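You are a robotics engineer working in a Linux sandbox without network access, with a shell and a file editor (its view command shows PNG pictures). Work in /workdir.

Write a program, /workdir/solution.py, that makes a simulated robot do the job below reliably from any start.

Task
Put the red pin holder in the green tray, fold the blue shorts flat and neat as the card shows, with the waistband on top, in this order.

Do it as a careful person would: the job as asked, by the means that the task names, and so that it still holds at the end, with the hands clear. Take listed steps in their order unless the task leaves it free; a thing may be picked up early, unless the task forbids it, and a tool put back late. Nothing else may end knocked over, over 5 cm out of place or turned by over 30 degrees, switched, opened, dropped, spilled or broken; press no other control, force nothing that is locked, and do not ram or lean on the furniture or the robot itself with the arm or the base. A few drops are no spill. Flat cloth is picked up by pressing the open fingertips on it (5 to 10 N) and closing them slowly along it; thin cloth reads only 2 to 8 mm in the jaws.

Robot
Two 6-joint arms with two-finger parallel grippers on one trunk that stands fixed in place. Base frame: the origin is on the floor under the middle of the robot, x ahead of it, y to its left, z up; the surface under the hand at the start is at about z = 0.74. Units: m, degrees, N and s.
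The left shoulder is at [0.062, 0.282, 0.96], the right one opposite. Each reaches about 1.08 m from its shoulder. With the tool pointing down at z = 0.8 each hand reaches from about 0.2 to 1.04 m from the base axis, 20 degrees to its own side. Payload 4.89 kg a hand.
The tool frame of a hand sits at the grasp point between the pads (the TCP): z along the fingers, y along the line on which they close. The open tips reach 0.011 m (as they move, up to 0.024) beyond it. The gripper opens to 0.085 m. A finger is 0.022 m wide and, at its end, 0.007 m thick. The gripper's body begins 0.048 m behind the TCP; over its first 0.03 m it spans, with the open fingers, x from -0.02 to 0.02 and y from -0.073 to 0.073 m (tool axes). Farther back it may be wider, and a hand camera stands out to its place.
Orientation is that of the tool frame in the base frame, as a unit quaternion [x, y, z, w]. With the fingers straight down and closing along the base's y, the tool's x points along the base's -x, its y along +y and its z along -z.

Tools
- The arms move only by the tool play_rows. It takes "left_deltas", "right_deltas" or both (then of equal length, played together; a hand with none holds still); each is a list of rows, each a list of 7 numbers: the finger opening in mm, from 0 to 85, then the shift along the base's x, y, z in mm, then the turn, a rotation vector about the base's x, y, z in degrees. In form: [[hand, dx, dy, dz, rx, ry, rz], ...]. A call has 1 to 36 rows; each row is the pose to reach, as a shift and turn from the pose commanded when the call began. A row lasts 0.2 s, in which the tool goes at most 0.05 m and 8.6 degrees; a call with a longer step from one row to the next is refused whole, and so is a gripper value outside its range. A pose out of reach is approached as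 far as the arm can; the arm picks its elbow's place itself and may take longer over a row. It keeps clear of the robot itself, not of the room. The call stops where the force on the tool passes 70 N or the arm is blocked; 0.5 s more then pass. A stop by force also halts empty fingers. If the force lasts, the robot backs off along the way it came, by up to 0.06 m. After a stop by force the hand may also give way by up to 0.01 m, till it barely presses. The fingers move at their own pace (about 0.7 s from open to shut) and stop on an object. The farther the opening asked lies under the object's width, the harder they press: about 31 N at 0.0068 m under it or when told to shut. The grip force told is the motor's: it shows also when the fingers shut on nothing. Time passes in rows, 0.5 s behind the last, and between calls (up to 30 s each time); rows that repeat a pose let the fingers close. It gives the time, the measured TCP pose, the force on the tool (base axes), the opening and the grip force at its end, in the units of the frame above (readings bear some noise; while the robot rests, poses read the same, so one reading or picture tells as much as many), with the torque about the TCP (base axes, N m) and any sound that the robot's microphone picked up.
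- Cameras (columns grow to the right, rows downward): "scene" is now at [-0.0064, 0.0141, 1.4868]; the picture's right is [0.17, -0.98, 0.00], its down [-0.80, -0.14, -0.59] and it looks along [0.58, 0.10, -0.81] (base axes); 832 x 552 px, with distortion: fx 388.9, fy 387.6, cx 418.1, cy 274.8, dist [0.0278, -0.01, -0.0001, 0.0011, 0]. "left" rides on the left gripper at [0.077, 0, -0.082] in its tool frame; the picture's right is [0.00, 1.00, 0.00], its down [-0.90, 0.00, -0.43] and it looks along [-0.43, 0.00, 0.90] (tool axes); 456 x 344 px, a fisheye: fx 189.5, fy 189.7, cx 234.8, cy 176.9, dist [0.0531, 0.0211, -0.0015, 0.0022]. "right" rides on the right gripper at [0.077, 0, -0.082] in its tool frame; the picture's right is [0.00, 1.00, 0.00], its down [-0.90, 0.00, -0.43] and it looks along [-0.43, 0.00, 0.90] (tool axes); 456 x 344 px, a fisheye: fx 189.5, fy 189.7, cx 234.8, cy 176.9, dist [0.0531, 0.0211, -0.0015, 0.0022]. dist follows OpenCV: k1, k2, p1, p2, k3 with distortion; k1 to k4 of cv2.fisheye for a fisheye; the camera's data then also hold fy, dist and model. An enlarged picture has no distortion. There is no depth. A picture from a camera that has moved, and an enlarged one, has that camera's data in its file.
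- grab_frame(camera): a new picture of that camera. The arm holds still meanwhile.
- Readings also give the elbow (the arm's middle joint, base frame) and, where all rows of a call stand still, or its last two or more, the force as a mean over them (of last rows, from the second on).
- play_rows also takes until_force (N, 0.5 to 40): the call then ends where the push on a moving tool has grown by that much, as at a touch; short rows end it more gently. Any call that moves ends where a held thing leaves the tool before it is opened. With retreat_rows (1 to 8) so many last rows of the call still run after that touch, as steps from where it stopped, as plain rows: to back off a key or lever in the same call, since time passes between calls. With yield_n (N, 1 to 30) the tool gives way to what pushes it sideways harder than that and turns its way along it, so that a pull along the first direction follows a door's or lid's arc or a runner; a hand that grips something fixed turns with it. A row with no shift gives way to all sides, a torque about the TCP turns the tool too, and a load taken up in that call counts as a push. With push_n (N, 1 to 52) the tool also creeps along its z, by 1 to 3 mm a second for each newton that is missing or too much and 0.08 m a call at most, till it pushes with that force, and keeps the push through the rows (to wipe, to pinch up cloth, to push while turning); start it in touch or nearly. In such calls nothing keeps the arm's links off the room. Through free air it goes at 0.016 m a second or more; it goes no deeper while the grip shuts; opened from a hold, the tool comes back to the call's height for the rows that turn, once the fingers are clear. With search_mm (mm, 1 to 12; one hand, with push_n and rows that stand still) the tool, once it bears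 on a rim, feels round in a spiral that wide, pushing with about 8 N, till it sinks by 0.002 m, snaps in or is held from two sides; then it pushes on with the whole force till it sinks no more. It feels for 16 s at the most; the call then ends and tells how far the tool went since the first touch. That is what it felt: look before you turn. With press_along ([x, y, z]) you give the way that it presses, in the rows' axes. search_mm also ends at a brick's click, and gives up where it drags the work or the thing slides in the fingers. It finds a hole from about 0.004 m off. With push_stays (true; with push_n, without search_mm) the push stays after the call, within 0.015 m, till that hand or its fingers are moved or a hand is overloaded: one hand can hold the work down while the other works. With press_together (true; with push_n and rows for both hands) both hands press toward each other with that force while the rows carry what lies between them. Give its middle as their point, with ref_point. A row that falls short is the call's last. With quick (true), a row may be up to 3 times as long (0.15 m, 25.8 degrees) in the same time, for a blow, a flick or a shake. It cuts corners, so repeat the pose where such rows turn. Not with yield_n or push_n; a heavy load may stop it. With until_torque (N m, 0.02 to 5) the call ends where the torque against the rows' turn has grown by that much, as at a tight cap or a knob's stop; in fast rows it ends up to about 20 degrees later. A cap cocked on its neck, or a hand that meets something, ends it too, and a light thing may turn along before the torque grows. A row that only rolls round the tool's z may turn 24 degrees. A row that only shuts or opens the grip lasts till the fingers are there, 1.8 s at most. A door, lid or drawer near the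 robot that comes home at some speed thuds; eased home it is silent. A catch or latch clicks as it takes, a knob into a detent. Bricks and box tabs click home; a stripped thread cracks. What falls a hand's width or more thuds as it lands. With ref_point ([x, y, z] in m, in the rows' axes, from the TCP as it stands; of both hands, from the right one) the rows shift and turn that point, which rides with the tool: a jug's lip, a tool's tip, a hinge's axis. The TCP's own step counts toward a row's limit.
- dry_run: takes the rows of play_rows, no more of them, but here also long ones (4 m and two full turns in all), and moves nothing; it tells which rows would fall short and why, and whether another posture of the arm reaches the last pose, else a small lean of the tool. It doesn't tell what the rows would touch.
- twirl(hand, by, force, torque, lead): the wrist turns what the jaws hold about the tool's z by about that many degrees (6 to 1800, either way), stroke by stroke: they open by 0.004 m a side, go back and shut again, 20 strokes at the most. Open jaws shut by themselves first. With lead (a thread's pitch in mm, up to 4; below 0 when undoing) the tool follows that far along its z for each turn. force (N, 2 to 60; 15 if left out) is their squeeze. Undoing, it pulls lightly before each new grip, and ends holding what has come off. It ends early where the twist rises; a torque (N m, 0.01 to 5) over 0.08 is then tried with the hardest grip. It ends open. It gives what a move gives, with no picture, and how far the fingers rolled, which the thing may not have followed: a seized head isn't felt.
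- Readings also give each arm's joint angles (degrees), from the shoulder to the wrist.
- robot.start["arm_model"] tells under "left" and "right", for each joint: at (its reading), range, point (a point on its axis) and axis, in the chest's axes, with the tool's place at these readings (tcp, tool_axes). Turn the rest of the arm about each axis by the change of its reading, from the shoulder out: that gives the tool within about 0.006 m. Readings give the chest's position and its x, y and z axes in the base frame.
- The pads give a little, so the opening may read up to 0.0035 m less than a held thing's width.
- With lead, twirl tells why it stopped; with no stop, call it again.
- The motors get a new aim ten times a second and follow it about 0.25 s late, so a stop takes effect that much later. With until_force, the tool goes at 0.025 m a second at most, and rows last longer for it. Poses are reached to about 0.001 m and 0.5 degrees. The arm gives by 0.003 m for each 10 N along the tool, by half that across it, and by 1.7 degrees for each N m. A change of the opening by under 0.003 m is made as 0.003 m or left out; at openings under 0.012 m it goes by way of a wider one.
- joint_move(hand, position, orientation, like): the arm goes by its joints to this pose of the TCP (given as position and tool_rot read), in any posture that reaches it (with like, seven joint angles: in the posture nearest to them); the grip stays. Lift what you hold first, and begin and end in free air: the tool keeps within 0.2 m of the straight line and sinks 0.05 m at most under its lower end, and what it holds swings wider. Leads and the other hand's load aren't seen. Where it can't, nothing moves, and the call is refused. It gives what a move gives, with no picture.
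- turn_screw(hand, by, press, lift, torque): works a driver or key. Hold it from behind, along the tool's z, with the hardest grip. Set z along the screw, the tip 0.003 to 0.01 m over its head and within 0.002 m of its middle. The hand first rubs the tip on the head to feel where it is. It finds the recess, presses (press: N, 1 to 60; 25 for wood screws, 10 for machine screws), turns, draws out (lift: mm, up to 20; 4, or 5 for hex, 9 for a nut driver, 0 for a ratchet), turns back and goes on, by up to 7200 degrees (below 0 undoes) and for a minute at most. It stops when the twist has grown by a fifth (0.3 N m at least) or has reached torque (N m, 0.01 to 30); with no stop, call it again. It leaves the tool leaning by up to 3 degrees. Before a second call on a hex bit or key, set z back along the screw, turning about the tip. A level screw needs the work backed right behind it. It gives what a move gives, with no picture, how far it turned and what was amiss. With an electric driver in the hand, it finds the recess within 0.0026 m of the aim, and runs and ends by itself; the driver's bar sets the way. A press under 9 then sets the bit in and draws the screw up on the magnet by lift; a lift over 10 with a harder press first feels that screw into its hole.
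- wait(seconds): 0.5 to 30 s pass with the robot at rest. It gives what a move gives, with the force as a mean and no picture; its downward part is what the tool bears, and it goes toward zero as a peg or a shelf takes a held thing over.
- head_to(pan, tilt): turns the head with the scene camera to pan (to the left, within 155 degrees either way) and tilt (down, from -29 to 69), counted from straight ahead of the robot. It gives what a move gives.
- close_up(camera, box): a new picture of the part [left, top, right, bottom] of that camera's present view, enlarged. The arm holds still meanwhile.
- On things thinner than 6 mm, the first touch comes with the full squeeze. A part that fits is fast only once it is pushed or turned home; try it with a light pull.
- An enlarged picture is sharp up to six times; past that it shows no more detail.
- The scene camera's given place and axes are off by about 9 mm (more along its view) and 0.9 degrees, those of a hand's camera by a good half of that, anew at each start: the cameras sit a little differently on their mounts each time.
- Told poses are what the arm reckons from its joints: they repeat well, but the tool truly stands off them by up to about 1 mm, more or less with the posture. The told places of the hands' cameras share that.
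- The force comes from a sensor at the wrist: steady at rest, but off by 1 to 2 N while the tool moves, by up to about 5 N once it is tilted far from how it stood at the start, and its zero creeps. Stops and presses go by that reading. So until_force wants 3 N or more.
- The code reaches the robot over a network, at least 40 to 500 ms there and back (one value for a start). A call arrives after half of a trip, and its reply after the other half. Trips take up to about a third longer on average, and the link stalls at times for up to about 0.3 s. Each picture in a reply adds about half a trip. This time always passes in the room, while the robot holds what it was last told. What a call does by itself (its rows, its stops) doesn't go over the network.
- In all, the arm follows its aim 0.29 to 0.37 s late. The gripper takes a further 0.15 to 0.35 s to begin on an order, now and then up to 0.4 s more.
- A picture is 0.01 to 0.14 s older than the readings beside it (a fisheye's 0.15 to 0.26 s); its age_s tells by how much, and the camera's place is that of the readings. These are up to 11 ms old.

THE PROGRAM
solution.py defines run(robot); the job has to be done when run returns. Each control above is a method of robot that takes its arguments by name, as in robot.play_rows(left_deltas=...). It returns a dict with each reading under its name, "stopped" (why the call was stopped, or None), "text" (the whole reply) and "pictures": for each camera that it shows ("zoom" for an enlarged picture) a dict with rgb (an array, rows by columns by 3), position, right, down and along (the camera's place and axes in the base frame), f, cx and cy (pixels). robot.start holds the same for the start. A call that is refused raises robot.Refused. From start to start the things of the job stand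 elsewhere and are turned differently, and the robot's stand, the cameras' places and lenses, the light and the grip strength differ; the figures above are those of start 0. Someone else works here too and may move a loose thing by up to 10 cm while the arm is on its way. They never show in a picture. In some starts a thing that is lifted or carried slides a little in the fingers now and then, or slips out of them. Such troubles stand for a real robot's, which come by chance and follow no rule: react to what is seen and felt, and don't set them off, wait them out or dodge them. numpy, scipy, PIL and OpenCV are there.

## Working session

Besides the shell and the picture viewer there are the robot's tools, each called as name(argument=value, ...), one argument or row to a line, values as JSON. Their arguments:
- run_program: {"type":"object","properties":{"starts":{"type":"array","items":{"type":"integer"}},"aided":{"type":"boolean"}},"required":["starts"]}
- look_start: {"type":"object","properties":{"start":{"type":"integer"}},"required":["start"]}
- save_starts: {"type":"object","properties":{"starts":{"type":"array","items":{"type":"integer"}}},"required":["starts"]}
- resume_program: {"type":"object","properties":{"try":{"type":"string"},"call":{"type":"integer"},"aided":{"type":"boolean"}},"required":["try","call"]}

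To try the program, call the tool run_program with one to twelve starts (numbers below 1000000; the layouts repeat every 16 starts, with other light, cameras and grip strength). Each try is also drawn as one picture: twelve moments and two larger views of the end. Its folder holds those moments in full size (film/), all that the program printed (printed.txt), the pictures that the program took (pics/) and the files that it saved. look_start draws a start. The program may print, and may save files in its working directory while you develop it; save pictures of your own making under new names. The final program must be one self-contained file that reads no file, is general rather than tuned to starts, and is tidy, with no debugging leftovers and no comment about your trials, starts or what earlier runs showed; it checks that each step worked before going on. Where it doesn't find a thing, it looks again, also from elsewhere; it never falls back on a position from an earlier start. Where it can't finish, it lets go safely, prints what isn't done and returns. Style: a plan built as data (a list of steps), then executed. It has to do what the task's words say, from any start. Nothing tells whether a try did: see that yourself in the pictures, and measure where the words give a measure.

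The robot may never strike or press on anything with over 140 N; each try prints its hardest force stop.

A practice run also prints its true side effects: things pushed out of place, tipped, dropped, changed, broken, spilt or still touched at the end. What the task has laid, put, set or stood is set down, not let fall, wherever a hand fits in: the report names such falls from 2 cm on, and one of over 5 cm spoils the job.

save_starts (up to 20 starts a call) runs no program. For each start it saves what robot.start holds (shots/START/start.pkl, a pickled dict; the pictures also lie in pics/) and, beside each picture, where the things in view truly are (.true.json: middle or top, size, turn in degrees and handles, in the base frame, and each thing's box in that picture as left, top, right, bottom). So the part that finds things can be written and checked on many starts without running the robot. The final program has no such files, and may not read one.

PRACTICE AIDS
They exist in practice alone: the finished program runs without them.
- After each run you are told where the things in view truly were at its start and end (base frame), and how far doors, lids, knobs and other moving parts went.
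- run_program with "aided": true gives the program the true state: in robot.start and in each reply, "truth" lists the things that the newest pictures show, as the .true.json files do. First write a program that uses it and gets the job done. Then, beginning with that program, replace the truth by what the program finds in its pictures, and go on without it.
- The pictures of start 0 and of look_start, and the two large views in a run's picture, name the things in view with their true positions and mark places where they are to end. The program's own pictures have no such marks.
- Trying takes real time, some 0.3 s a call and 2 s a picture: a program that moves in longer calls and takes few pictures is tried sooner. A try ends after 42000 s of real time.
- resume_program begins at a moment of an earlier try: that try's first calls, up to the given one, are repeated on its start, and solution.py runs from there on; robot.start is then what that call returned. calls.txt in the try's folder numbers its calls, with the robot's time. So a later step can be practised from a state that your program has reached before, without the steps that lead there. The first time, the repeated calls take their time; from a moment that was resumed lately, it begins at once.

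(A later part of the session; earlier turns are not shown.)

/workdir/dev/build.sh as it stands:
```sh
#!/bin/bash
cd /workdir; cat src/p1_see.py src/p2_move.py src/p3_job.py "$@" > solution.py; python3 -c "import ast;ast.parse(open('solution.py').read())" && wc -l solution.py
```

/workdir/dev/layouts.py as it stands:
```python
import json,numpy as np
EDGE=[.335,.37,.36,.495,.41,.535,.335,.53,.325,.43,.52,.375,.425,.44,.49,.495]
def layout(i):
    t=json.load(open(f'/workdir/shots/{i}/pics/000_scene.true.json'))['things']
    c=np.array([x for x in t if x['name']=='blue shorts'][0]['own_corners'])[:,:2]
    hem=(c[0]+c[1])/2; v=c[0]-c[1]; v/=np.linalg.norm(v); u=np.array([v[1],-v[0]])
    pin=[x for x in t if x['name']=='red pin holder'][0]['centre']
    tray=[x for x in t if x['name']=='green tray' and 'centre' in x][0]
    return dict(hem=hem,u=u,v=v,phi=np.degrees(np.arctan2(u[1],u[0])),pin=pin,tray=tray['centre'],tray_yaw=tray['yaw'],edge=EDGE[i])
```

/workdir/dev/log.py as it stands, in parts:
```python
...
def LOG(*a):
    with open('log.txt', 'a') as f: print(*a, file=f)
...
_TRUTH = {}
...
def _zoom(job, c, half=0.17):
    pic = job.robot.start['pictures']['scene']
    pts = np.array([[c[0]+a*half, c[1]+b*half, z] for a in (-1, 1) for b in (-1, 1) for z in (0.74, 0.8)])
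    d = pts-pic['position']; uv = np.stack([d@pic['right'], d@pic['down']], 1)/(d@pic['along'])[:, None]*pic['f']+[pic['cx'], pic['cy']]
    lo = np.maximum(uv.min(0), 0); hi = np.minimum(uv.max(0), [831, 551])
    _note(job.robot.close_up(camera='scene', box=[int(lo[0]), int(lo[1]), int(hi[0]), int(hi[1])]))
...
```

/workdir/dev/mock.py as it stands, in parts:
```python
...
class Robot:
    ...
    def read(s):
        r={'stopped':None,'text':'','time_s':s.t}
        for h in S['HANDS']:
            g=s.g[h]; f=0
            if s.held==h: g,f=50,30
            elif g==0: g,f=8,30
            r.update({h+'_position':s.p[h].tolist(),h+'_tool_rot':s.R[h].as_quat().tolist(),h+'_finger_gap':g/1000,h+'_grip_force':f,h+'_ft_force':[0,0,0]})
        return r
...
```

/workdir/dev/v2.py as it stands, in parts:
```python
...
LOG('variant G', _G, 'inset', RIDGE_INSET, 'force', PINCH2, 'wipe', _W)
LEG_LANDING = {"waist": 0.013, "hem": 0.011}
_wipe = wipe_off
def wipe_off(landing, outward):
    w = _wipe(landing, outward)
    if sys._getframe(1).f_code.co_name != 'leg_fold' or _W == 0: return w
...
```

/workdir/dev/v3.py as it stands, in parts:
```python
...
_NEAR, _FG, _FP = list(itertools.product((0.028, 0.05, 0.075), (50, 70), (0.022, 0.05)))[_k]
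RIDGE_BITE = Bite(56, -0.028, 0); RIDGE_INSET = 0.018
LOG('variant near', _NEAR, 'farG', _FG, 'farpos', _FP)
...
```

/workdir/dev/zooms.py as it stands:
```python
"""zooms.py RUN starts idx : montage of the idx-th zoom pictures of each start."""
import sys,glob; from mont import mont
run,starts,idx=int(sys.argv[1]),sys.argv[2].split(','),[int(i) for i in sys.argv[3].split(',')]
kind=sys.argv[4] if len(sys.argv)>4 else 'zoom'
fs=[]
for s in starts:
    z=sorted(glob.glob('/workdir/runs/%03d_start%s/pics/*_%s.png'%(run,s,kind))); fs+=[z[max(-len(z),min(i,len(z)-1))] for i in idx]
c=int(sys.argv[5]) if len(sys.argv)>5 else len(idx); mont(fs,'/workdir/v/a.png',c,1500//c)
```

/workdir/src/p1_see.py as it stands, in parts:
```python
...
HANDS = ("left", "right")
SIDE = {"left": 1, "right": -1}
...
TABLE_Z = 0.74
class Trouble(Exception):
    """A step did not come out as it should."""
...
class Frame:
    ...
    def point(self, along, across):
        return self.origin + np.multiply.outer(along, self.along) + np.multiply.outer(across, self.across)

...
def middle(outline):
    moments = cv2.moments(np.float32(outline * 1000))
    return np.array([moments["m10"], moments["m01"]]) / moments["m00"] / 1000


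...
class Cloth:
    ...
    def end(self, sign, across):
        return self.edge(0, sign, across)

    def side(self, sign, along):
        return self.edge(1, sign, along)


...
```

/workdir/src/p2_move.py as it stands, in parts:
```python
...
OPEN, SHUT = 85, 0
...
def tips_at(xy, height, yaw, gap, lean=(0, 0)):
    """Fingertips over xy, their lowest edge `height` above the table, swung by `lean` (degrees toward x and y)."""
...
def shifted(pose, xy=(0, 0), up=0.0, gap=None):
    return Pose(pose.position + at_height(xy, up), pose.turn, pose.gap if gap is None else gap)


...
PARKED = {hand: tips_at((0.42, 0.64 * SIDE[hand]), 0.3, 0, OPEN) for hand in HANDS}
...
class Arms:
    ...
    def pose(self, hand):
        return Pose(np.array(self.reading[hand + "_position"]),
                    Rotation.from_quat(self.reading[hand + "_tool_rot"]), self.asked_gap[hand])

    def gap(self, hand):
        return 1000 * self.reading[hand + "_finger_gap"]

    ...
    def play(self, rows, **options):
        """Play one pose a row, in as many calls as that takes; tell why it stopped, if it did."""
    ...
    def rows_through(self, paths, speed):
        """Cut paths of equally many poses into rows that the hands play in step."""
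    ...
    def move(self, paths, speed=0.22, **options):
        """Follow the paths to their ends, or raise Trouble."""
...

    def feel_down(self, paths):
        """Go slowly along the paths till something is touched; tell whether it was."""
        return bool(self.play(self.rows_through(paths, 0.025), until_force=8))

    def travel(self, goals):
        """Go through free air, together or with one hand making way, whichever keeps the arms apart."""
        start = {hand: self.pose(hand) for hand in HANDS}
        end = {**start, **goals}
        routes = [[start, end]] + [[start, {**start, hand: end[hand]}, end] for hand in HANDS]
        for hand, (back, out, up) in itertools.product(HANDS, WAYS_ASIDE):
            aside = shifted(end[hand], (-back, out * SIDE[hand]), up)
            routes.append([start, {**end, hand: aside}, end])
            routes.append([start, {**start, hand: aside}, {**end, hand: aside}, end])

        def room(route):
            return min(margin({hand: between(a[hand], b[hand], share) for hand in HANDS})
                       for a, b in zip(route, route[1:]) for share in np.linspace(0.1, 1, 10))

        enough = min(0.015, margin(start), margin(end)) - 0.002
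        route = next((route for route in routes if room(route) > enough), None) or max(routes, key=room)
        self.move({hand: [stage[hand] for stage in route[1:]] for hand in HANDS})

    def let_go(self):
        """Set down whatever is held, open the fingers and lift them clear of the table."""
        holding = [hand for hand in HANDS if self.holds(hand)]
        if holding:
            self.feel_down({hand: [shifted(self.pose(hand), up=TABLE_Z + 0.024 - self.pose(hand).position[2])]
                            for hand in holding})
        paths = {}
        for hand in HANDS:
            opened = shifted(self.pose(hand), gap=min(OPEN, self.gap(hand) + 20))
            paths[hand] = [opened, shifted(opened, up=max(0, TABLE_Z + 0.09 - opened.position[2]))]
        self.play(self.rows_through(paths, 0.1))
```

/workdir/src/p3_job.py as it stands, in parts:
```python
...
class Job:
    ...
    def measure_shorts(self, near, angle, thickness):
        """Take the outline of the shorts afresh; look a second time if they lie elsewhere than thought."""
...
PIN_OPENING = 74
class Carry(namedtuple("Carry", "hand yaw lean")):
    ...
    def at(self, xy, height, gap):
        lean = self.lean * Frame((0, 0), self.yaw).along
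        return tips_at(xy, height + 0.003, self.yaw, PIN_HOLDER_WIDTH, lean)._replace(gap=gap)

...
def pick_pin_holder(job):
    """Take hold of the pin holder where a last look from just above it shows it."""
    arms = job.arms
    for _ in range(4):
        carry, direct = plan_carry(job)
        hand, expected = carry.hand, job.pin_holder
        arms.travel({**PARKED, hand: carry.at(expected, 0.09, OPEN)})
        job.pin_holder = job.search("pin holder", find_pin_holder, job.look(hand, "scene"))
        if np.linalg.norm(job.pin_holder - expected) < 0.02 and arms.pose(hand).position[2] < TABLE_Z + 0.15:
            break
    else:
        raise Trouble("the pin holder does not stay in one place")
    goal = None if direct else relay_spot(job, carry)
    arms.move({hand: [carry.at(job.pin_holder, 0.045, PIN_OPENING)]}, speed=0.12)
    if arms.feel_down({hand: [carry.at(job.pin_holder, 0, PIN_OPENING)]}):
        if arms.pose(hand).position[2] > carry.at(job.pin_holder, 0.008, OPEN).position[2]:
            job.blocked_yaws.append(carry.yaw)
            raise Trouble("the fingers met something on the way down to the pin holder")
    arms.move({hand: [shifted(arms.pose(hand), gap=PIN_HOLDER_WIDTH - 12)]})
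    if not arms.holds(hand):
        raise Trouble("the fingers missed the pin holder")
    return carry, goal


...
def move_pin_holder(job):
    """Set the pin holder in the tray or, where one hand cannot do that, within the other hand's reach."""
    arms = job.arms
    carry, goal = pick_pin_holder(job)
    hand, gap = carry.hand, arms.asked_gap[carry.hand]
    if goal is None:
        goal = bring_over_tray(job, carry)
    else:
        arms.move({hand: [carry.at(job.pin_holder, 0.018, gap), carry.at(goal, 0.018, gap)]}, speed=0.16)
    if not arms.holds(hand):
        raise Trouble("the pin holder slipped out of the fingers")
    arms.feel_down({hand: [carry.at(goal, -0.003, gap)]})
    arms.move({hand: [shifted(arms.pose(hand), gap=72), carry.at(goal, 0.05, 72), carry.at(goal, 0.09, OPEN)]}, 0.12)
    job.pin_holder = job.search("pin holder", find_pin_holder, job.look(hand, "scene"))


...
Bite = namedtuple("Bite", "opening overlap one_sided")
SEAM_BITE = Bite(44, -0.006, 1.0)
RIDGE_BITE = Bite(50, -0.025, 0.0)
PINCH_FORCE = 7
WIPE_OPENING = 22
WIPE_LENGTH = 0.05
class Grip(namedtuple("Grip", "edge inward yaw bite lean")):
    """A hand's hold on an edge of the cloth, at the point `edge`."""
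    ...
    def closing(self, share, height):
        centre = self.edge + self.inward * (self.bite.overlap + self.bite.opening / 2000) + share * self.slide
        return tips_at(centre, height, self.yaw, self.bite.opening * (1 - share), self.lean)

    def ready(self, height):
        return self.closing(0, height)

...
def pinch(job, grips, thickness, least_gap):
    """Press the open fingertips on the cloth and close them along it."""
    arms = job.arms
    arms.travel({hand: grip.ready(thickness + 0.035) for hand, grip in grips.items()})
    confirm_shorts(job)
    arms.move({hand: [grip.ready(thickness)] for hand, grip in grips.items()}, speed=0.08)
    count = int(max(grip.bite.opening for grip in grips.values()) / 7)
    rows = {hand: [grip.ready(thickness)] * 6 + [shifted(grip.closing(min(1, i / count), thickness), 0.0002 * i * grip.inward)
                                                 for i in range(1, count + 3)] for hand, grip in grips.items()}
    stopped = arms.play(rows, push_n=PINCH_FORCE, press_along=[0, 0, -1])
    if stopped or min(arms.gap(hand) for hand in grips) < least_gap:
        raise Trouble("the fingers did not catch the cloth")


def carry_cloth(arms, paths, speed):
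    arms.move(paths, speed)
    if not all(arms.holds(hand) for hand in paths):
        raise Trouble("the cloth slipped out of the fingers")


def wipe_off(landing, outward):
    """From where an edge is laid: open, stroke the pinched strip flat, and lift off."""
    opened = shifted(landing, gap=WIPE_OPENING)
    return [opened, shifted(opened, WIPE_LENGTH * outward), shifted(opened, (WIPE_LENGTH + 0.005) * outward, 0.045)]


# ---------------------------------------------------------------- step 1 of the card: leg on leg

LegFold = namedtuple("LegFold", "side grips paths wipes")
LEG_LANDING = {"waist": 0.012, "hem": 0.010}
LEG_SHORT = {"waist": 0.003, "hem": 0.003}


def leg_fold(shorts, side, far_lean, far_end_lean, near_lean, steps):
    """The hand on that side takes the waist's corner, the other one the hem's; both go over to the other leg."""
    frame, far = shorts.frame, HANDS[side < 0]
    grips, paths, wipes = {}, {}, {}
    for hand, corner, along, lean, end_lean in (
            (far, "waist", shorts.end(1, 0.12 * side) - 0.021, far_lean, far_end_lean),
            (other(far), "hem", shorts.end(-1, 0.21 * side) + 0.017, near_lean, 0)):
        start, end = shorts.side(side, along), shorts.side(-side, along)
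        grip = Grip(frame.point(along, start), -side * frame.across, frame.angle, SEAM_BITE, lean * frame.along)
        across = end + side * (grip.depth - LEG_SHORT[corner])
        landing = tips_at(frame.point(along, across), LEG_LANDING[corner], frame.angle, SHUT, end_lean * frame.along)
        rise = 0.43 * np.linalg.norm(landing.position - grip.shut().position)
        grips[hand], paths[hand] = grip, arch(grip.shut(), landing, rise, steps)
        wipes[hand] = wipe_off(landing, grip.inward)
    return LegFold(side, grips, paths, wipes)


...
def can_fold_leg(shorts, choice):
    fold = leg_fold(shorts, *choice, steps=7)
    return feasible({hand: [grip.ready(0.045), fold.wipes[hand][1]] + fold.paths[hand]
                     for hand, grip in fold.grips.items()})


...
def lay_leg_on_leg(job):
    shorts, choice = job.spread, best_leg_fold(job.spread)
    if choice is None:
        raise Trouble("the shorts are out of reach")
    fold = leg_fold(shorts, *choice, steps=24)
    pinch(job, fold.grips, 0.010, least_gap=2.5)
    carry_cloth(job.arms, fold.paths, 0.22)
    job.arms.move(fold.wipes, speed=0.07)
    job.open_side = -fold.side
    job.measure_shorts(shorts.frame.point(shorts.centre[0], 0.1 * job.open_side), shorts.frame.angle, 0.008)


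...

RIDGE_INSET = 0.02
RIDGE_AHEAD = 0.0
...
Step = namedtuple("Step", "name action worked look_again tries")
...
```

```bash
cd /workdir; ls runs/002_start0/pics | head -20; ls v pics | head -40; python3 - <<'EOF'
import json,glob,numpy as np,cv2
for s in (32,34,36,37,38,40,41,59):
    r=[json.loads(l) for l in open(f'/workdir/runs/011_start{s}/steps.jsonl')][-1]
    o=np.array(r['outline']); c=np.array(r['truth']['corners'])[:,:2]
    print(s,'seen minrect',np.round(sorted(cv2.minAreaRect(np.float32(o))[1]),3),'true corners rect',np.round(sorted(cv2.minAreaRect(np.float32(c))[1]),3),r['truth']['corners'],r['truth']['lies_open'])
EOF
```

```text
000_left.json
000_left.png
000_right.json
000_right.png
000_scene.json
000_scene.png
001_zoom.json
001_zoom.png
002_zoom.json
002_zoom.png
003_zoom.json
003_zoom.png
006_left.json
006_left.png
pics:

v:
a.png
m0.png
m1.png
m2.png
m3.png
32 seen minrect [0.209 0.227] true corners rect [0.203 0.203] [[0.56, 0.062, 0.752], [0.387, 0.067, 0.75], [0.37, -0.136, 0.742], [0.573, -0.141, 0.745]] 0.32
34 seen minrect [0.206 0.228] true corners rect [0.19  0.194] [[0.611, 0.034, 0.756], [0.435, 0.041, 0.755], [0.424, -0.153, 0.769], [0.614, -0.159, 0.753]] 0.3
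36 seen minrect [0.198 0.233] true corners rect [0.185 0.225] [[0.633, 0.03, 0.755], [0.464, 0.02, 0.758], [0.458, -0.189, 0.754], [0.643, -0.195, 0.748]] 0.32
37 seen minrect [0.199 0.24 ] true corners rect [0.185 0.225] [[0.567, 0.113, 0.756], [0.566, -0.095, 0.755], [0.738, -0.107, 0.756], [0.753, 0.118, 0.745]] 0.32
38 seen minrect [0.199 0.233] true corners rect [0.193 0.217] [[0.535, 0.179, 0.747], [0.343, 0.156, 0.751], [0.368, -0.047, 0.762], [0.546, -0.038, 0.749]] 0.31
40 seen minrect [0.193 0.227] true corners rect [0.188 0.219] [[0.418, 0.136, 0.753], [0.404, -0.069, 0.759], [0.584, -0.087, 0.749], [0.606, 0.131, 0.752]] 0.31
41 seen minrect [0.198 0.231] true corners rect [0.19 0.22] [[0.458, 0.179, 0.749], [0.456, -0.03, 0.761], [0.632, -0.04, 0.748], [0.648, 0.18, 0.747]] 0.32
59 seen minrect [0.208 0.219] true corners rect [0.19  0.218] [[0.415, 0.22, 0.75], [0.412, 0.022, 0.753], [0.582, 0.013, 0.752], [0.606, 0.23, 0.756]] 0.31
```

View /workdir/runs/002_start0/pics/001_zoom.png

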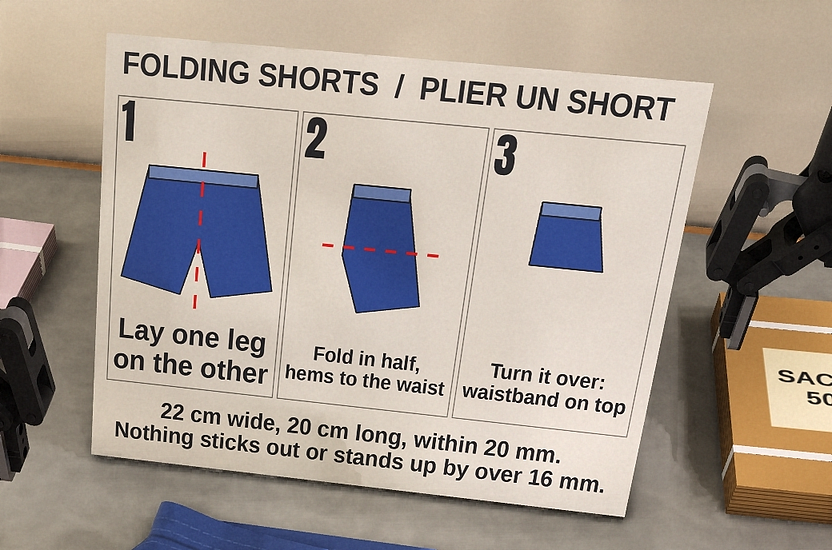

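```bash
cd /workdir
python3 - <<'EOF'
s=open('src/p2_move.py').read()
old=s[s.index("    def feel_down(self, paths):"):s.index("    def travel(self, goals):")]
new='''    def feel_down(self, goals):
        """Sink slowly to the goals, or till something is touched twice at one height; tell whether it was."""
        for _ in range(4):
            heights = [self.pose(hand).position[2] for hand in goals]
            if not self.play(self.rows_through({hand: [goal] for hand, goal in goals.items()}, 0.025), until_force=8):
                return False
            now = [self.pose(hand).position[2] for hand in goals]
            if all(z < goal.position[2] + 0.009 for z, goal in zip(now, goals.values())):
                return False
            if _ and np.allclose(heights, now, atol=0.003):
                break
        return True

'''
s=s.replace(old,new.replace("for _ in range(4)","for attempt in range(4)").replace("if _ and","if attempt and"))
s=s.replace('''            self.feel_down({hand: [shifted(self.pose(hand), up=TABLE_Z + 0.024 - self.pose(hand).position[2])]''','''            self.feel_down({hand: shifted(self.pose(hand), up=TABLE_Z + 0.024 - self.pose(hand).position[2])''')
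open('src/p2_move.py','w').write(s)

s=open('src/p3_job.py').read()
s=s.replace('''    if arms.feel_down({hand: [carry.at(job.pin_holder, 0, PIN_OPENING)]}):
        if arms.pose(hand).position[2] > carry.at(job.pin_holder, 0.008, OPEN).position[2]:
            job.blocked_yaws.append(carry.yaw)
            raise Trouble("the fingers met something on the way down to the pin holder")
''','''    if arms.feel_down({hand: carry.at(job.pin_holder, 0, PIN_OPENING)}):
        job.blocked_yaws.append(carry.yaw)
        raise Trouble("the fingers met something on the way down to the pin holder")
''')
s=s.replace("arms.feel_down({hand: [carry.at(goal, -0.003, gap)]})","arms.feel_down({hand: carry.at(goal, -0.002, gap)})")
old=s[s.index("    stopped = arms.play(rows, push_n"):s.index("def carry_cloth")]
new='''    if arms.play(rows, push_n=PINCH_FORCE, press_along=[0, 0, -1]):
        arms.play({hand: [shifted(arms.pose(hand), gap=SHUT)] for hand in grips})
    if min(arms.gap(hand) for hand in grips) < least_gap:
        raise Trouble("the fingers did not catch the cloth")


'''
s=s.replace(old,new)
old=s[s.index("def wipe_off"):s.index("# ---------------------------------------------------------------- step 1")]
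new='''def wipe_off(landing, outward):
    """From where an edge is laid: open, stroke the pinched strip flat, and lift off."""
    opened = shifted(landing, gap=WIPE_OPENING)
    return [opened, shifted(opened, WIPE_LENGTH * outward), shifted(opened, WIPE_LENGTH * outward, 0.03)]


def pats(pressed, lift=0.035):
    """Down to each of these poses from above, and up again."""
    return [shifted(pose, up=up, gap=4) for pose in pressed for up in (lift, 0, 0, lift)]


'''
s=s.replace(old,new)
s=s.replace('''LEG_LANDING = {"waist": 0.012, "hem": 0.010}
LEG_SHORT = {"waist": 0.003, "hem": 0.003}
''','''LEG_LANDING = {"waist": 0.013, "hem": 0.011}
LEG_SHORT = {"waist": 0.005, "hem": 0.012}
WIPE_SLANT = {"waist": 0.0, "hem": 0.0}
''')
s=s.replace('''        wipes[hand] = wipe_off(landing, grip.inward)
''','''        outward = grip.inward + WIPE_SLANT[corner] * frame.along
        wipes[hand] = wipe_off(landing, outward) + pats(shifted(landing, d * outward, -0.008) for d in (0.010, 0.028))
''')
s=s.replace("[grip.ready(0.045), fold.wipes[hand][1]] + fold.paths[hand]","[grip.ready(0.045), *fold.wipes[hand][1:4]] + fold.paths[hand]")
s=s.replace("    job.arms.move(fold.wipes, speed=0.07)\n","    job.arms.play(job.arms.rows_through(fold.wipes, 0.08))\n")
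s=s.replace("Bite(50, -0.025, 0.0)","Bite(54, -0.027, 0.0)").replace("RIDGE_INSET = 0.02","RIDGE_INSET = 0.018")
open('src/p3_job.py','w').write(s)
EOF
cat > dev/v4.py <<'EOF'
_k = (START // 16 % 3) * 4 + {0: 0, 1: 1, 6: 2, 8: 3}[START % 16]
_SL = (0, 0.25)[(_k + _k // 6) % 2]; _V = _k % 6
_TILT, _REL, _F, _G = [(0, 0, 7, 54), (30, 1, 7, 54), (35, 0, 7, 54), (45, 1, 7, 54), (0, 0, 5, 54), (0, 0, 7, 70)][_V]
WIPE_SLANT = {"waist": _SL, "hem": -_SL}
RIDGE_BITE = Bite(_G, -_G / 2000, 0)
LOG('variant slant', _SL, 'tilt', _TILT, 'tilted release', _REL, 'force', _F, 'G', _G)
def fold_in_half(job):
    global PINCH_FORCE
    PINCH_FORCE = _F
    shorts, frame = job.shorts, job.shorts.frame
    waist = shorts.side(-job.open_side, shorts.high[0] - 0.03) + 0.07 * job.open_side
    line = (shorts.end(1, waist) + shorts.end(-1, waist + 0.05 * job.open_side)) / 2 + RIDGE_AHEAD
    grips = {hand: Grip(frame.point(line, shorts.side(side, line) - side * RIDGE_INSET), frame.along,
                        frame.angle - 90 * side, RIDGE_BITE, (0, 0)) for hand, side in SIDE.items()}
    def P(g, ahead, h, tilt, gap=0): return tips_at(g.edge + ahead * frame.along, h, g.yaw, gap, tilt * frame.along)
    T = _TILT
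    lifts = {h: [P(g, 0, .033, 0), P(g, 0, .10, 0), P(g, .03, .19, 0), P(g, .13, .19, T / 3)] for h, g in grips.items()}
    lays = {h: [P(g, .08, .15, T / 2), P(g, -.04, .06, T), P(g, -.10, .02, T), P(g, -.13, .012 if _REL else .014, T * _REL)] for h, g in grips.items()}
    pinch(job, grips, 0.012, least_gap=2.5)
    carry_cloth(job.arms, lifts, 0.12); _zoom(job, shorts.middle + (.2, 0), 0.19)
    carry_cloth(job.arms, lays, 0.12)
    if _REL: job.arms.move({h: [P(g, -.13, .004, T, 20), P(g, -.175, .004, T, 20), P(g, -.185, .06, T, 20)] for h, g in grips.items()}, speed=0.07)
    else: job.arms.move({hand: wipe_off(path[-1], -frame.along) for hand, path in lays.items()}, speed=0.07)
    job.measure_shorts(frame.point(line - 0.06, shorts.centre[1]), frame.angle, 0.012)
    _zoom(job, job.shorts.middle, 0.13)
def corner(job):
    shorts, arms, frame = job.shorts, job.arms, job.shorts.frame
    hand = HANDS[int(shorts.middle[1] < 0)]
    c = _TRUTH['shorts']['own_corners']; c = np.array(max(c[2:], key=lambda p: p[2]))[:2]
    spot = c - 0.010 * frame.along - 0.008 * job.open_side * frame.across
    for h, hold in ((0.010, 1), (0.005, 1), (0.005, 20), (0.0, 1)):
        p = tips_at(spot, h, frame.angle, 4)
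        arms.travel({**PARKED, hand: shifted(p, up=0.05)})
        arms.play(arms.rows_through({hand: [p] * (1 + hold)}, 0.08)); f = arms.reading[hand + '_ft_force'][2]
        arms.play(arms.rows_through({hand: [shifted(p, (0, 0.08 * SIDE[hand]), 0.0 + 0.12)._replace(position=p.position + (0, 0, .04)), shifted(p, (0, 0.1 * SIDE[hand]), 0.12)]}, 0.15))
        _zoom(job, shorts.middle, 0.13); t = _TRUTH['shorts']
        LOG('    corner pat h', h, 'hold', hold, 'F', f, 'z', [round(1000 * (q[2] - .74)) for q in t['own_corners'][2:]], 'neck', round(1000 * (t['neck'][2] - .74)), 'top', round(1000 * (t['top_z'] - .74)))
_yes = lambda job: True
PLAN = [PLAN[0], Step('lay', lay_leg_on_leg, leg_on_leg, None, 1), Step('fold', fold_in_half, folded_in_half, None, 1), Step('press', press_flat, _yes, None, 1), Step('corner', corner, _yes, None, 1)]
EOF
python3 dev/mock.py 5 7 10 3 2>&1 | cut -c1-170; dev/build.sh dev/log.py dev/v4.py
```

```text
layout 5
   slide [-0.034  0.017] -4
   fold (-1, 10, 30, 20)
Done: the folded shorts are 0.229 m wide and 0.192 m long.
   sim 135 s, 42 calls, cpu 5.6 worst (0.008, ['move', 'carry_cloth', 'lay_leg_on_leg'], [0.56, -0.28, 0.86], [0.89, -0.23, 0.82]) x 0.591 0.786 edge 0.535 waist0 0.954
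layout 7
   slide [-0.005  0.002] 2
   fold (-1, 10, 30, 10)
Done: the folded shorts are 0.229 m wide and 0.193 m long.
   sim 137 s, 42 calls, cpu 5.2 worst (0.001, ['move', 'carry_cloth', 'fold_in_half'], [0.84, 0.17, 0.96], [0.84, 0.01, 0.96]) x 0.586 0.781 edge 0.53 waist0 0.92
layout 10
   slide [-0.103  0.   ] 0
   fold (-1, 0, 30, 0)
Done: the folded shorts are 0.229 m wide and 0.193 m long.
   sim 138 s, 42 calls, cpu 4.3 worst (0.006, ['move', 'carry_cloth', 'fold_in_half'], [0.83, 0.17, 0.96], [0.83, 0.01, 0.96]) x 0.575 0.77 edge 0.52 waist0 1.007
layout 3
   slide [-0.041  0.042] 4
   fold (-1, 0, 20, 0)
Done: the folded shorts are 0.230 m wide and 0.193 m long.
   sim 138 s, 42 calls, cpu 4.3 worst (0.012, ['move', 'travel', 'pinch'], [0.53, -0.26, 0.81], [0.86, -0.17, 0.81]) x 0.551 0.746 edge 0.495 waist0 0.921
1145 solution.py
```

run_program(
  starts=[96,97,102,104,112,113,118,120,128,129,134,136],
  aided=true,
)

```text
start 96: the program ran to its end; ended at 128 s after 57 calls; force stops 0; side effects: none; picture: runs/013_start96/film.png
truly, at the start (base frame, m): red pin holder middle [0.605, -0.266, 0.758], turned -45.0 degrees; green tray top [0.486, 0.463, 0.744], turned -79.0 degrees; blue shorts middle [0.547, 0.08, 0.743], its own corners (two of the hem, then the upper outer ends) [[0.366, 0.32, 0.748], [0.365, -0.16, 0.748], [0.729, -0.068, 0.748], [0.729, 0.224, 0.752]], the middle of its top edge [0.73, 0.08, 0.742], 100% lying open; green tray middle [0.486, 0.463, 0.752], turned -79.0 degrees; tissue paper pack middle [0.935, 0.51, 0.752], turned -92.0 degrees; folding card middle [0.881, 0.085, 0.873], turned -89.0 degrees
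truly, at the end (base frame, m): red pin holder middle [0.605, -0.266, 0.758], turned -45.0 degrees; green tray top [0.486, 0.463, 0.744], turned -79.0 degrees; blue shorts middle [0.473, -0.035, 0.749], its own corners (two of the hem, then the upper outer ends) [[0.56, -0.164, 0.744], [0.589, -0.138, 0.747], [0.562, -0.064, 0.748], [0.549, -0.075, 0.763]], the middle of its top edge [0.548, 0.061, 0.761], 33% lying open; green tray middle [0.486, 0.463, 0.752], turned -79.0 degrees
Done: the folded shorts are 0.240 m wide and 0.208 m long.
real 1893 s

start 97: the program ran to its end; ended at 125 s after 57 calls; force stops 0; side effects: none; picture: runs/013_start97/film.png
truly, at the start (base frame, m): red pin holder middle [0.81, -0.385, 0.758], turned 114.0 degrees; green tray top [0.689, 0.296, 0.744], turned -57.0 degrees; blue shorts middle [0.584, -0.073, 0.743], its own corners (two of the hem, then the upper outer ends) [[0.414, 0.175, 0.748], [0.392, -0.304, 0.748], [0.759, -0.229, 0.748], [0.773, 0.063, 0.752]], the middle of its top edge [0.767, -0.082, 0.742], 100% lying open; green tray middle [0.689, 0.296, 0.752], turned -57.0 degrees
truly, at the end (base frame, m): red pin holder middle [0.81, -0.385, 0.758], turned 114.0 degrees; green tray top [0.689, 0.296, 0.744], turned -57.0 degrees; blue shorts middle [0.534, 0.043, 0.749], its own corners (two of the hem, then the upper outer ends) [[0.637, 0.154, 0.748], [0.616, 0.17, 0.744], [0.621, 0.08, 0.762], [0.628, 0.073, 0.748]], the middle of its top edge [0.615, -0.063, 0.758], 31% lying open
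Done: the folded shorts are 0.236 m wide and 0.195 m long.
real 1667 s

start 102: the program ran to its end; ended at 124 s after 57 calls; force stops 0; side effects: none; picture: runs/013_start102/film.png
truly, at the start (base frame, m): red pin holder middle [0.709, -0.415, 0.758], turned 62.0 degrees; green tray top [0.629, 0.328, 0.744], turned -98.0 degrees; blue shorts middle [0.548, -0.04, 0.743], its own corners (two of the hem, then the upper outer ends) [[0.342, 0.179, 0.748], [0.394, -0.298, 0.748], [0.746, -0.167, 0.748], [0.713, 0.123, 0.752]], the middle of its top edge [0.73, -0.02, 0.742], 100% lying open; folding card middle [0.917, -0.087, 0.873], turned -81.0 degrees; green tray middle [0.629, 0.328, 0.752], turned -98.0 degrees; paper bag pack middle [0.935, -0.46, 0.755], turned -88.0 degrees
truly, at the end (base frame, m): red pin holder middle [0.709, -0.415, 0.758], turned 62.0 degrees; green tray top [0.629, 0.328, 0.744], turned -98.0 degrees; blue shorts middle [0.476, 0.064, 0.749], its own corners (two of the hem, then the upper outer ends) [[0.565, 0.189, 0.747], [0.538, 0.204, 0.745], [0.55, 0.115, 0.761], [0.573, 0.098, 0.749]], the middle of its top edge [0.568, -0.026, 0.759], 33% lying open
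Done: the folded shorts are 0.238 m wide and 0.202 m long.
real 1846 s

start 104: the program ran to its end; ended at 116 s after 57 calls; force stops 0; side effects: none; picture: runs/013_start104/film.png
truly, at the start (base frame, m): red pin holder middle [0.69, -0.43, 0.758], turned -101.0 degrees; green tray top [0.524, 0.309, 0.744], turned -98.0 degrees; blue shorts middle [0.589, -0.093, 0.743], its own corners (two of the hem, then the upper outer ends) [[0.425, 0.159, 0.748], [0.392, -0.32, 0.748], [0.761, -0.253, 0.748], [0.781, 0.038, 0.752]], the middle of its top edge [0.772, -0.106, 0.742], 100% lying open; green tray middle [0.524, 0.309, 0.752], turned -98.0 degrees
truly, at the end (base frame, m): red pin holder middle [0.69, -0.43, 0.758], turned -101.0 degrees; green tray top [0.524, 0.309, 0.744], turned -98.0 degrees; blue shorts middle [0.546, 0.025, 0.749], its own corners (two of the hem, then the upper outer ends) [[0.652, 0.13, 0.745], [0.634, 0.154, 0.748], [0.629, 0.068, 0.761], [0.647, 0.04, 0.75]], the middle of its top edge [0.625, -0.074, 0.76], 32% lying open
Done: the folded shorts are 0.239 m wide and 0.198 m long.
real 1766 s

start 112: the program ran to its end; ended at 128 s after 57 calls; force stops 0; side effects: none; picture: runs/013_start112/film.png
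truly, at the start (base frame, m): red pin holder middle [0.605, -0.266, 0.758], turned -45.0 degrees; green tray top [0.486, 0.463, 0.744], turned -79.0 degrees; blue shorts middle [0.547, 0.08, 0.743], its own corners (two of the hem, then the upper outer ends) [[0.366, 0.32, 0.748], [0.365, -0.16, 0.748], [0.729, -0.068, 0.748], [0.729, 0.224, 0.752]], the middle of its top edge [0.73, 0.08, 0.742], 100% lying open; green tray middle [0.486, 0.463, 0.752], turned -79.0 degrees; tissue paper pack middle [0.935, 0.51, 0.752], turned -92.0 degrees; folding card middle [0.881, 0.085, 0.873], turned -89.0 degrees
truly, at the end (base frame, m): red pin holder middle [0.605, -0.266, 0.758], turned -45.0 degrees; green tray top [0.486, 0.463, 0.744], turned -79.0 degrees; blue shorts middle [0.468, -0.03, 0.749], its own corners (two of the hem, then the upper outer ends) [[0.555, -0.157, 0.746], [0.574, -0.138, 0.748], [0.567, -0.048, 0.748], [0.554, -0.063, 0.762]], the middle of its top edge [0.546, 0.072, 0.762], 32% lying open; green tray middle [0.486, 0.463, 0.752], turned -79.0 degrees
Done: the folded shorts are 0.238 m wide and 0.196 m long.
real 1768 s

start 113: the program ran to its end; ended at 116 s after 60 calls; force stops 0; side effects: none; picture: runs/013_start113/film.png
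truly, at the start (base frame, m): red pin holder middle [0.81, -0.385, 0.758], turned 114.0 degrees; green tray top [0.689, 0.296, 0.744], turned -57.0 degrees; blue shorts middle [0.584, -0.073, 0.743], its own corners (two of the hem, then the upper outer ends) [[0.414, 0.175, 0.748], [0.392, -0.304, 0.748], [0.759, -0.229, 0.748], [0.773, 0.063, 0.752]], the middle of its top edge [0.767, -0.082, 0.742], 100% lying open; green tray middle [0.689, 0.296, 0.752], turned -57.0 degrees
truly, at the end (base frame, m): red pin holder middle [0.81, -0.385, 0.758], turned 114.0 degrees; green tray top [0.689, 0.296, 0.744], turned -57.0 degrees; blue shorts middle [0.479, 0.046, 0.749], its own corners (two of the hem, then the upper outer ends) [[0.58, 0.159, 0.747], [0.562, 0.175, 0.745], [0.57, 0.079, 0.763], [0.575, 0.073, 0.749]], the middle of its top edge [0.561, -0.063, 0.758], 32% lying open
Done: the folded shorts are 0.238 m wide and 0.193 m long.
real 1709 s

start 118: the program ran to its end; ended at 120 s after 57 calls; force stops 0; side effects: none; picture: runs/013_start118/film.png
truly, at the start (base frame, m): red pin holder middle [0.709, -0.415, 0.758], turned 62.0 degrees; green tray top [0.629, 0.328, 0.744], turned -98.0 degrees; blue shorts middle [0.548, -0.04, 0.743], its own corners (two of the hem, then the upper outer ends) [[0.342, 0.179, 0.748], [0.394, -0.298, 0.748], [0.746, -0.167, 0.748], [0.713, 0.123, 0.752]], the middle of its top edge [0.73, -0.02, 0.742], 100% lying open; green tray middle [0.629, 0.328, 0.752], turned -98.0 degrees; folding card middle [0.917, -0.087, 0.873], turned -81.0 degrees; tissue paper pack middle [0.935, 0.36, 0.752], turned -92.0 degrees
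truly, at the end (base frame, m): red pin holder middle [0.709, -0.415, 0.758], turned 62.0 degrees; green tray top [0.629, 0.328, 0.744], turned -98.0 degrees; blue shorts middle [0.461, 0.063, 0.749], its own corners (two of the hem, then the upper outer ends) [[0.562, 0.182, 0.746], [0.524, 0.197, 0.747], [0.536, 0.116, 0.758], [0.561, 0.093, 0.749]], the middle of its top edge [0.552, -0.024, 0.761], 34% lying open
Done: the folded shorts are 0.236 m wide and 0.212 m long.
real 1879 s

start 120: the program ran to its end; ended at 129 s after 57 calls; force stops 0; side effects: none; picture: runs/013_start120/film.png
truly, at the start (base frame, m): red pin holder middle [0.69, -0.43, 0.758], turned -101.0 degrees; green tray top [0.524, 0.309, 0.744], turned -98.0 degrees; blue shorts middle [0.589, -0.093, 0.743], its own corners (two of the hem, then the upper outer ends) [[0.425, 0.159, 0.748], [0.392, -0.32, 0.748], [0.761, -0.253, 0.748], [0.781, 0.038, 0.752]], the middle of its top edge [0.772, -0.106, 0.742], 100% lying open; green tray middle [0.524, 0.309, 0.752], turned -98.0 degrees; folding card middle [0.891, -0.136, 0.873], turned -99.0 degrees
truly, at the end (base frame, m): red pin holder middle [0.69, -0.43, 0.758], turned -101.0 degrees; green tray top [0.524, 0.309, 0.744], turned -98.0 degrees; blue shorts middle [0.543, 0.024, 0.749], its own corners (two of the hem, then the upper outer ends) [[0.642, 0.138, 0.753], [0.628, 0.152, 0.746], [0.63, 0.059, 0.762], [0.64, 0.05, 0.748]], the middle of its top edge [0.625, -0.081, 0.758], 32% lying open
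Done: the folded shorts are 0.238 m wide and 0.189 m long.
real 1836 s

start 128: the program ran to its end; ended at 134 s after 57 calls; force stops 0; side effects: none; picture: runs/013_start128/film.png
truly, at the start (base frame, m): red pin holder middle [0.605, -0.266, 0.758], turned -45.0 degrees; green tray top [0.486, 0.463, 0.744], turned -79.0 degrees; blue shorts middle [0.547, 0.08, 0.743], its own corners (two of the hem, then the upper outer ends) [[0.366, 0.32, 0.748], [0.365, -0.16, 0.748], [0.729, -0.068, 0.748], [0.729, 0.224, 0.752]], the middle of its top edge [0.73, 0.08, 0.742], 100% lying open; green tray middle [0.486, 0.463, 0.752], turned -79.0 degrees; folding card middle [0.881, 0.085, 0.873], turned -89.0 degrees; paper bag pack middle [0.935, -0.31, 0.755], turned -88.0 degrees; tissue paper pack middle [0.935, 0.51, 0.752], turned -92.0 degrees
truly, at the end (base frame, m): red pin holder middle [0.605, -0.266, 0.758], turned -45.0 degrees; green tray top [0.486, 0.463, 0.744], turned -79.0 degrees; blue shorts middle [0.475, -0.03, 0.749], its own corners (two of the hem, then the upper outer ends) [[0.562, -0.161, 0.748], [0.582, -0.139, 0.747], [0.571, -0.051, 0.749], [0.558, -0.062, 0.763]], the middle of its top edge [0.549, 0.072, 0.76], 33% lying open; green tray middle [0.486, 0.463, 0.752], turned -79.0 degrees
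Done: the folded shorts are 0.242 m wide and 0.199 m long.
real 1704 s

start 129: the program ran to its end; ended at 115 s after 57 calls; force stops 0; side effects: none; picture: runs/013_start129/film.png
truly, at the start (base frame, m): red pin holder middle [0.81, -0.385, 0.758], turned 114.0 degrees; green tray top [0.689, 0.296, 0.744], turned -57.0 degrees; blue shorts middle [0.584, -0.073, 0.743], its own corners (two of the hem, then the upper outer ends) [[0.414, 0.175, 0.748], [0.392, -0.304, 0.748], [0.759, -0.229, 0.748], [0.773, 0.063, 0.752]], the middle of its top edge [0.767, -0.082, 0.742], 100% lying open; green tray middle [0.689, 0.296, 0.752], turned -57.0 degrees; folding card middle [0.936, -0.073, 0.873], turned -84.0 degrees; paper bag pack middle [0.985, -0.51, 0.755], turned -88.0 degrees
truly, at the end (base frame, m): red pin holder middle [0.81, -0.385, 0.758], turned 114.0 degrees; green tray top [0.689, 0.296, 0.744], turned -57.0 degrees; blue shorts middle [0.536, 0.043, 0.749], its own corners (two of the hem, then the upper outer ends) [[0.641, 0.153, 0.75], [0.623, 0.167, 0.745], [0.622, 0.081, 0.763], [0.631, 0.072, 0.749]], the middle of its top edge [0.618, -0.06, 0.758], 31% lying open
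Done: the folded shorts are 0.233 m wide and 0.195 m long.
real 1582 s

start 134: the program ran to its end; ended at 130 s after 57 calls; force stops 0; side effects: none; picture: runs/013_start134/film.png
truly, at the start (base frame, m): red pin holder middle [0.709, -0.415, 0.758], turned 62.0 degrees; green tray top [0.629, 0.328, 0.744], turned -98.0 degrees; blue shorts middle [0.548, -0.04, 0.743], its own corners (two of the hem, then the upper outer ends) [[0.342, 0.179, 0.748], [0.394, -0.298, 0.748], [0.746, -0.167, 0.748], [0.713, 0.123, 0.752]], the middle of its top edge [0.73, -0.02, 0.742], 100% lying open; green tray middle [0.629, 0.328, 0.752], turned -98.0 degrees; paper bag pack middle [0.935, -0.46, 0.755], turned -88.0 degrees
truly, at the end (base frame, m): red pin holder middle [0.709, -0.415, 0.758], turned 62.0 degrees; green tray top [0.629, 0.328, 0.744], turned -98.0 degrees; blue shorts middle [0.448, 0.061, 0.749], its own corners (two of the hem, then the upper outer ends) [[0.548, 0.177, 0.745], [0.513, 0.194, 0.743], [0.531, 0.11, 0.76], [0.547, 0.093, 0.75]], the middle of its top edge [0.542, -0.033, 0.759], 33% lying open
Done: the folded shorts are 0.238 m wide and 0.203 m long.
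real 1829 s

start 136: the program ran to its end; ended at 134 s after 60 calls; force stops 0; side effects: none; picture: runs/013_start136/film.png
truly, at the start (base frame, m): red pin holder middle [0.69, -0.43, 0.758], turned -101.0 degrees; green tray top [0.524, 0.309, 0.744], turned -98.0 degrees; blue shorts middle [0.589, -0.093, 0.743], its own corners (two of the hem, then the upper outer ends) [[0.425, 0.159, 0.748], [0.392, -0.32, 0.748], [0.761, -0.253, 0.748], [0.781, 0.038, 0.752]], the middle of its top edge [0.772, -0.106, 0.742], 100% lying open; green tray middle [0.524, 0.309, 0.752], turned -98.0 degrees; folding card middle [0.891, -0.136, 0.873], turned -99.0 degrees
truly, at the end (base frame, m): red pin holder middle [0.69, -0.43, 0.758], turned -101.0 degrees; green tray top [0.524, 0.309, 0.744], turned -98.0 degrees; blue shorts middle [0.49, 0.029, 0.749], its own corners (two of the hem, then the upper outer ends) [[0.6, 0.128, 0.751], [0.591, 0.147, 0.745], [0.578, 0.065, 0.761], [0.589, 0.041, 0.75]], the middle of its top edge [0.566, -0.075, 0.762], 31% lying open
Done: the folded shorts are 0.234 m wide and 0.191 m long.
real 1791 s
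```

```bash
cd /workdir; python3 dev/res.py 013 lay,fold,corner | sed 's/true None.*//; s/side.. ang[-+ 0-9.]*//'| grep -v "^.......corner" | awk '{printf "%s", $0; if (NR%2) printf " || "; else print ""}' | sed 's/  */ /g'; for s in 96 97 102 104 112 113 118 120 128 129 134 136; do echo -n "$s $(grep variant runs/013_start$s/log.txt | cut -c9- | sed 's/tilted release/rel/') press-top $(python3 dev/res.py 013_start$s press | head -1 | grep -o 'top [0-9]*' | cut -c5-): "; grep "corner pat" runs/013_start$s/log.txt | awk '{printf "F%s z%s%s top%s; ", $8,$10,$11,$15}'; echo; done; cd dev; python3 zooms.py 13 96,97,102,104,112,113,118,120,128,129,134,136 -1 zoom 4
```

```text
96 lay hem( +5,+23) waist( -5, +7) z h 2, 9 w 4,19 top 26 seen 243x375 || 96 fold hem(-32,+22) waist(-17, +7) z h 6, 4 w 8,34 top 36 hem-waist +9 seen 242x206 
97 lay hem( +8,+19) waist( -5, -0) z h 2,12 w 6,22 top 26 seen 244x376 || 97 fold hem(-22,+14) waist( -9, +4) z h 8, 4 w 9,31 top 31 hem-waist -4 seen 233x195 
102 lay hem( +5,+17) waist( -7, +1) z h 2,12 w 6,21 top 25 seen 242x376 || 102 fold hem(-26,+17) waist(-24,+18) z h 7, 5 w10,28 top 32 hem-waist -2 seen 236x201 
104 lay hem( +0,+19) waist( -7,+12) z h 2,10 w 5,19 top 24 seen 243x377 || 104 fold hem(-19,+22) waist(-19,+25) z h 4, 8 w10,26 top 32 hem-waist -5 seen 236x197 
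112 lay hem( +5,+17) waist( -7, +5) z h 2,11 w 4,18 top 24 seen 241x376 || 112 fold hem(-21,+17) waist(-14,+14) z h 8, 6 w 8,28 top 32 hem-waist -6 seen 239x194 
113 lay hem( +6,+18) waist( -6, +1) z h 2,10 w 6,22 top 26 seen 243x374 || 113 fold hem(-20,+15) waist( -6, +5) z h 6, 5 w12,30 top 39 hem-waist -7 seen 235x190 
118 lay hem( +8,+18) waist( -4, -1) z h 2,10 w 6,20 top 26 seen 242x378 || 118 fold hem(-38,+15) waist(-27,+22) z h 6, 7 w 9,25 top 32 hem-waist -4 seen 236x209 
120 lay hem( +3,+14) waist(-10, +5) z h 2,11 w 6,20 top 25 seen 241x373 || 120 fold hem(-15,+13) waist(-12, +7) z h13, 5 w 9,30 top 30 hem-waist -6 seen 236x189 
128 lay hem( +7,+21) waist( -2, +2) z h 2,13 w 4,19 top 24 seen 243x374 || 128 fold hem(-22,+20) waist(-16, +9) z h 7, 8 w 9,31 top 35 hem-waist +1 seen 239x198 
129 lay hem( +6,+18) waist( -7, +5) z h 2,11 w 6,21 top 25 seen 240x374 || 129 fold hem(-19,+13) waist(-10, +7) z h10, 5 w11,29 top 30 hem-waist +0 seen 232x194 
134 lay hem(+10,+19) waist( -3, -2) z h 2,11 w 6,23 top 26 seen 242x379 || 134 fold hem(-34,+18) waist(-18,+16) z h 5, 4 w12,30 top 33 hem-waist -5 seen 237x205 
136 lay hem( +2,+22) waist(-10,+13) z h 2, 9 w 6,18 top 25 seen 239x375 || 136 fold hem(-11,+18) waist(-13,+22) z h11, 5 w11,27 top 31 hem-waist +0 seen 233x191 
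96 slant 0 tilt 0 rel 0 force 7 G 54 press-top 34: F3.3 z[9,25] top28; F10.4 z[8,23] top25; F10.0 z[8,23] top25; F19.2 z[8,23] top24; 
97 slant 0.25 tilt 30 rel 1 force 7 G 54 press-top 30: F1.8 z[25,8] top28; F8.1 z[24,8] top27; F7.4 z[23,8] top27; F16.2 z[22,8] top27; 
102 slant 0 tilt 35 rel 0 force 7 G 54 press-top 26: F1.6 z[24,10] top25; F8.0 z[22,10] top25; F7.8 z[22,10] top25; F18.8 z[21,9] top25; 
104 slant 0.25 tilt 45 rel 1 force 7 G 54 press-top 28: F2.1 z[23,10] top25; F6.5 z[22,10] top24; F7.4 z[21,10] top24; F16.4 z[21,10] top24; 
112 slant 0 tilt 0 rel 0 force 5 G 54 press-top 30: F2.1 z[8,23] top26; F9.0 z[8,22] top25; F7.5 z[8,22] top24; F17.7 z[8,22] top24; 
113 slant 0.25 tilt 0 rel 0 force 7 G 70 press-top 31: F1.5 z[26,10] top28; F6.0 z[24,9] top28; F7.8 z[23,9] top28; F16.7 z[23,9] top28; 
118 slant 0.25 tilt 0 rel 0 force 7 G 54 press-top 26: F1.1 z[21,9] top25; F5.0 z[19,9] top25; F6.1 z[19,9] top25; F15.0 z[18,9] top25; 
120 slant 0 tilt 30 rel 1 force 7 G 54 press-top 29: F1.7 z[25,9] top25; F7.8 z[23,9] top24; F8.5 z[23,8] top24; F16.1 z[22,8] top24; 
128 slant 0.25 tilt 35 rel 0 force 7 G 54 press-top 31: F1.9 z[9,27] top27; F9.7 z[9,25] top25; F8.5 z[9,24] top25; F18.1 z[9,23] top24; 
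129 slant 0 tilt 45 rel 1 force 7 G 54 press-top 29: F2.2 z[26,10] top27; F7.6 z[24,9] top26; F8.0 z[23,9] top26; F16.7 z[23,9] top25; 
134 slant 0.25 tilt 0 rel 0 force 5 G 54 press-top 29: F0.7 z[23,11] top28; F4.2 z[21,11] top28; F5.3 z[20,11] top28; F16.4 z[20,10] top28; 
136 slant 0 tilt 0 rel 0 force 7 G 70 press-top 28: F2.8 z[23,11] top26; F7.4 z[22,10] top24; F6.0 z[22,10] top24; F15.5 z[21,10] top24; 
```

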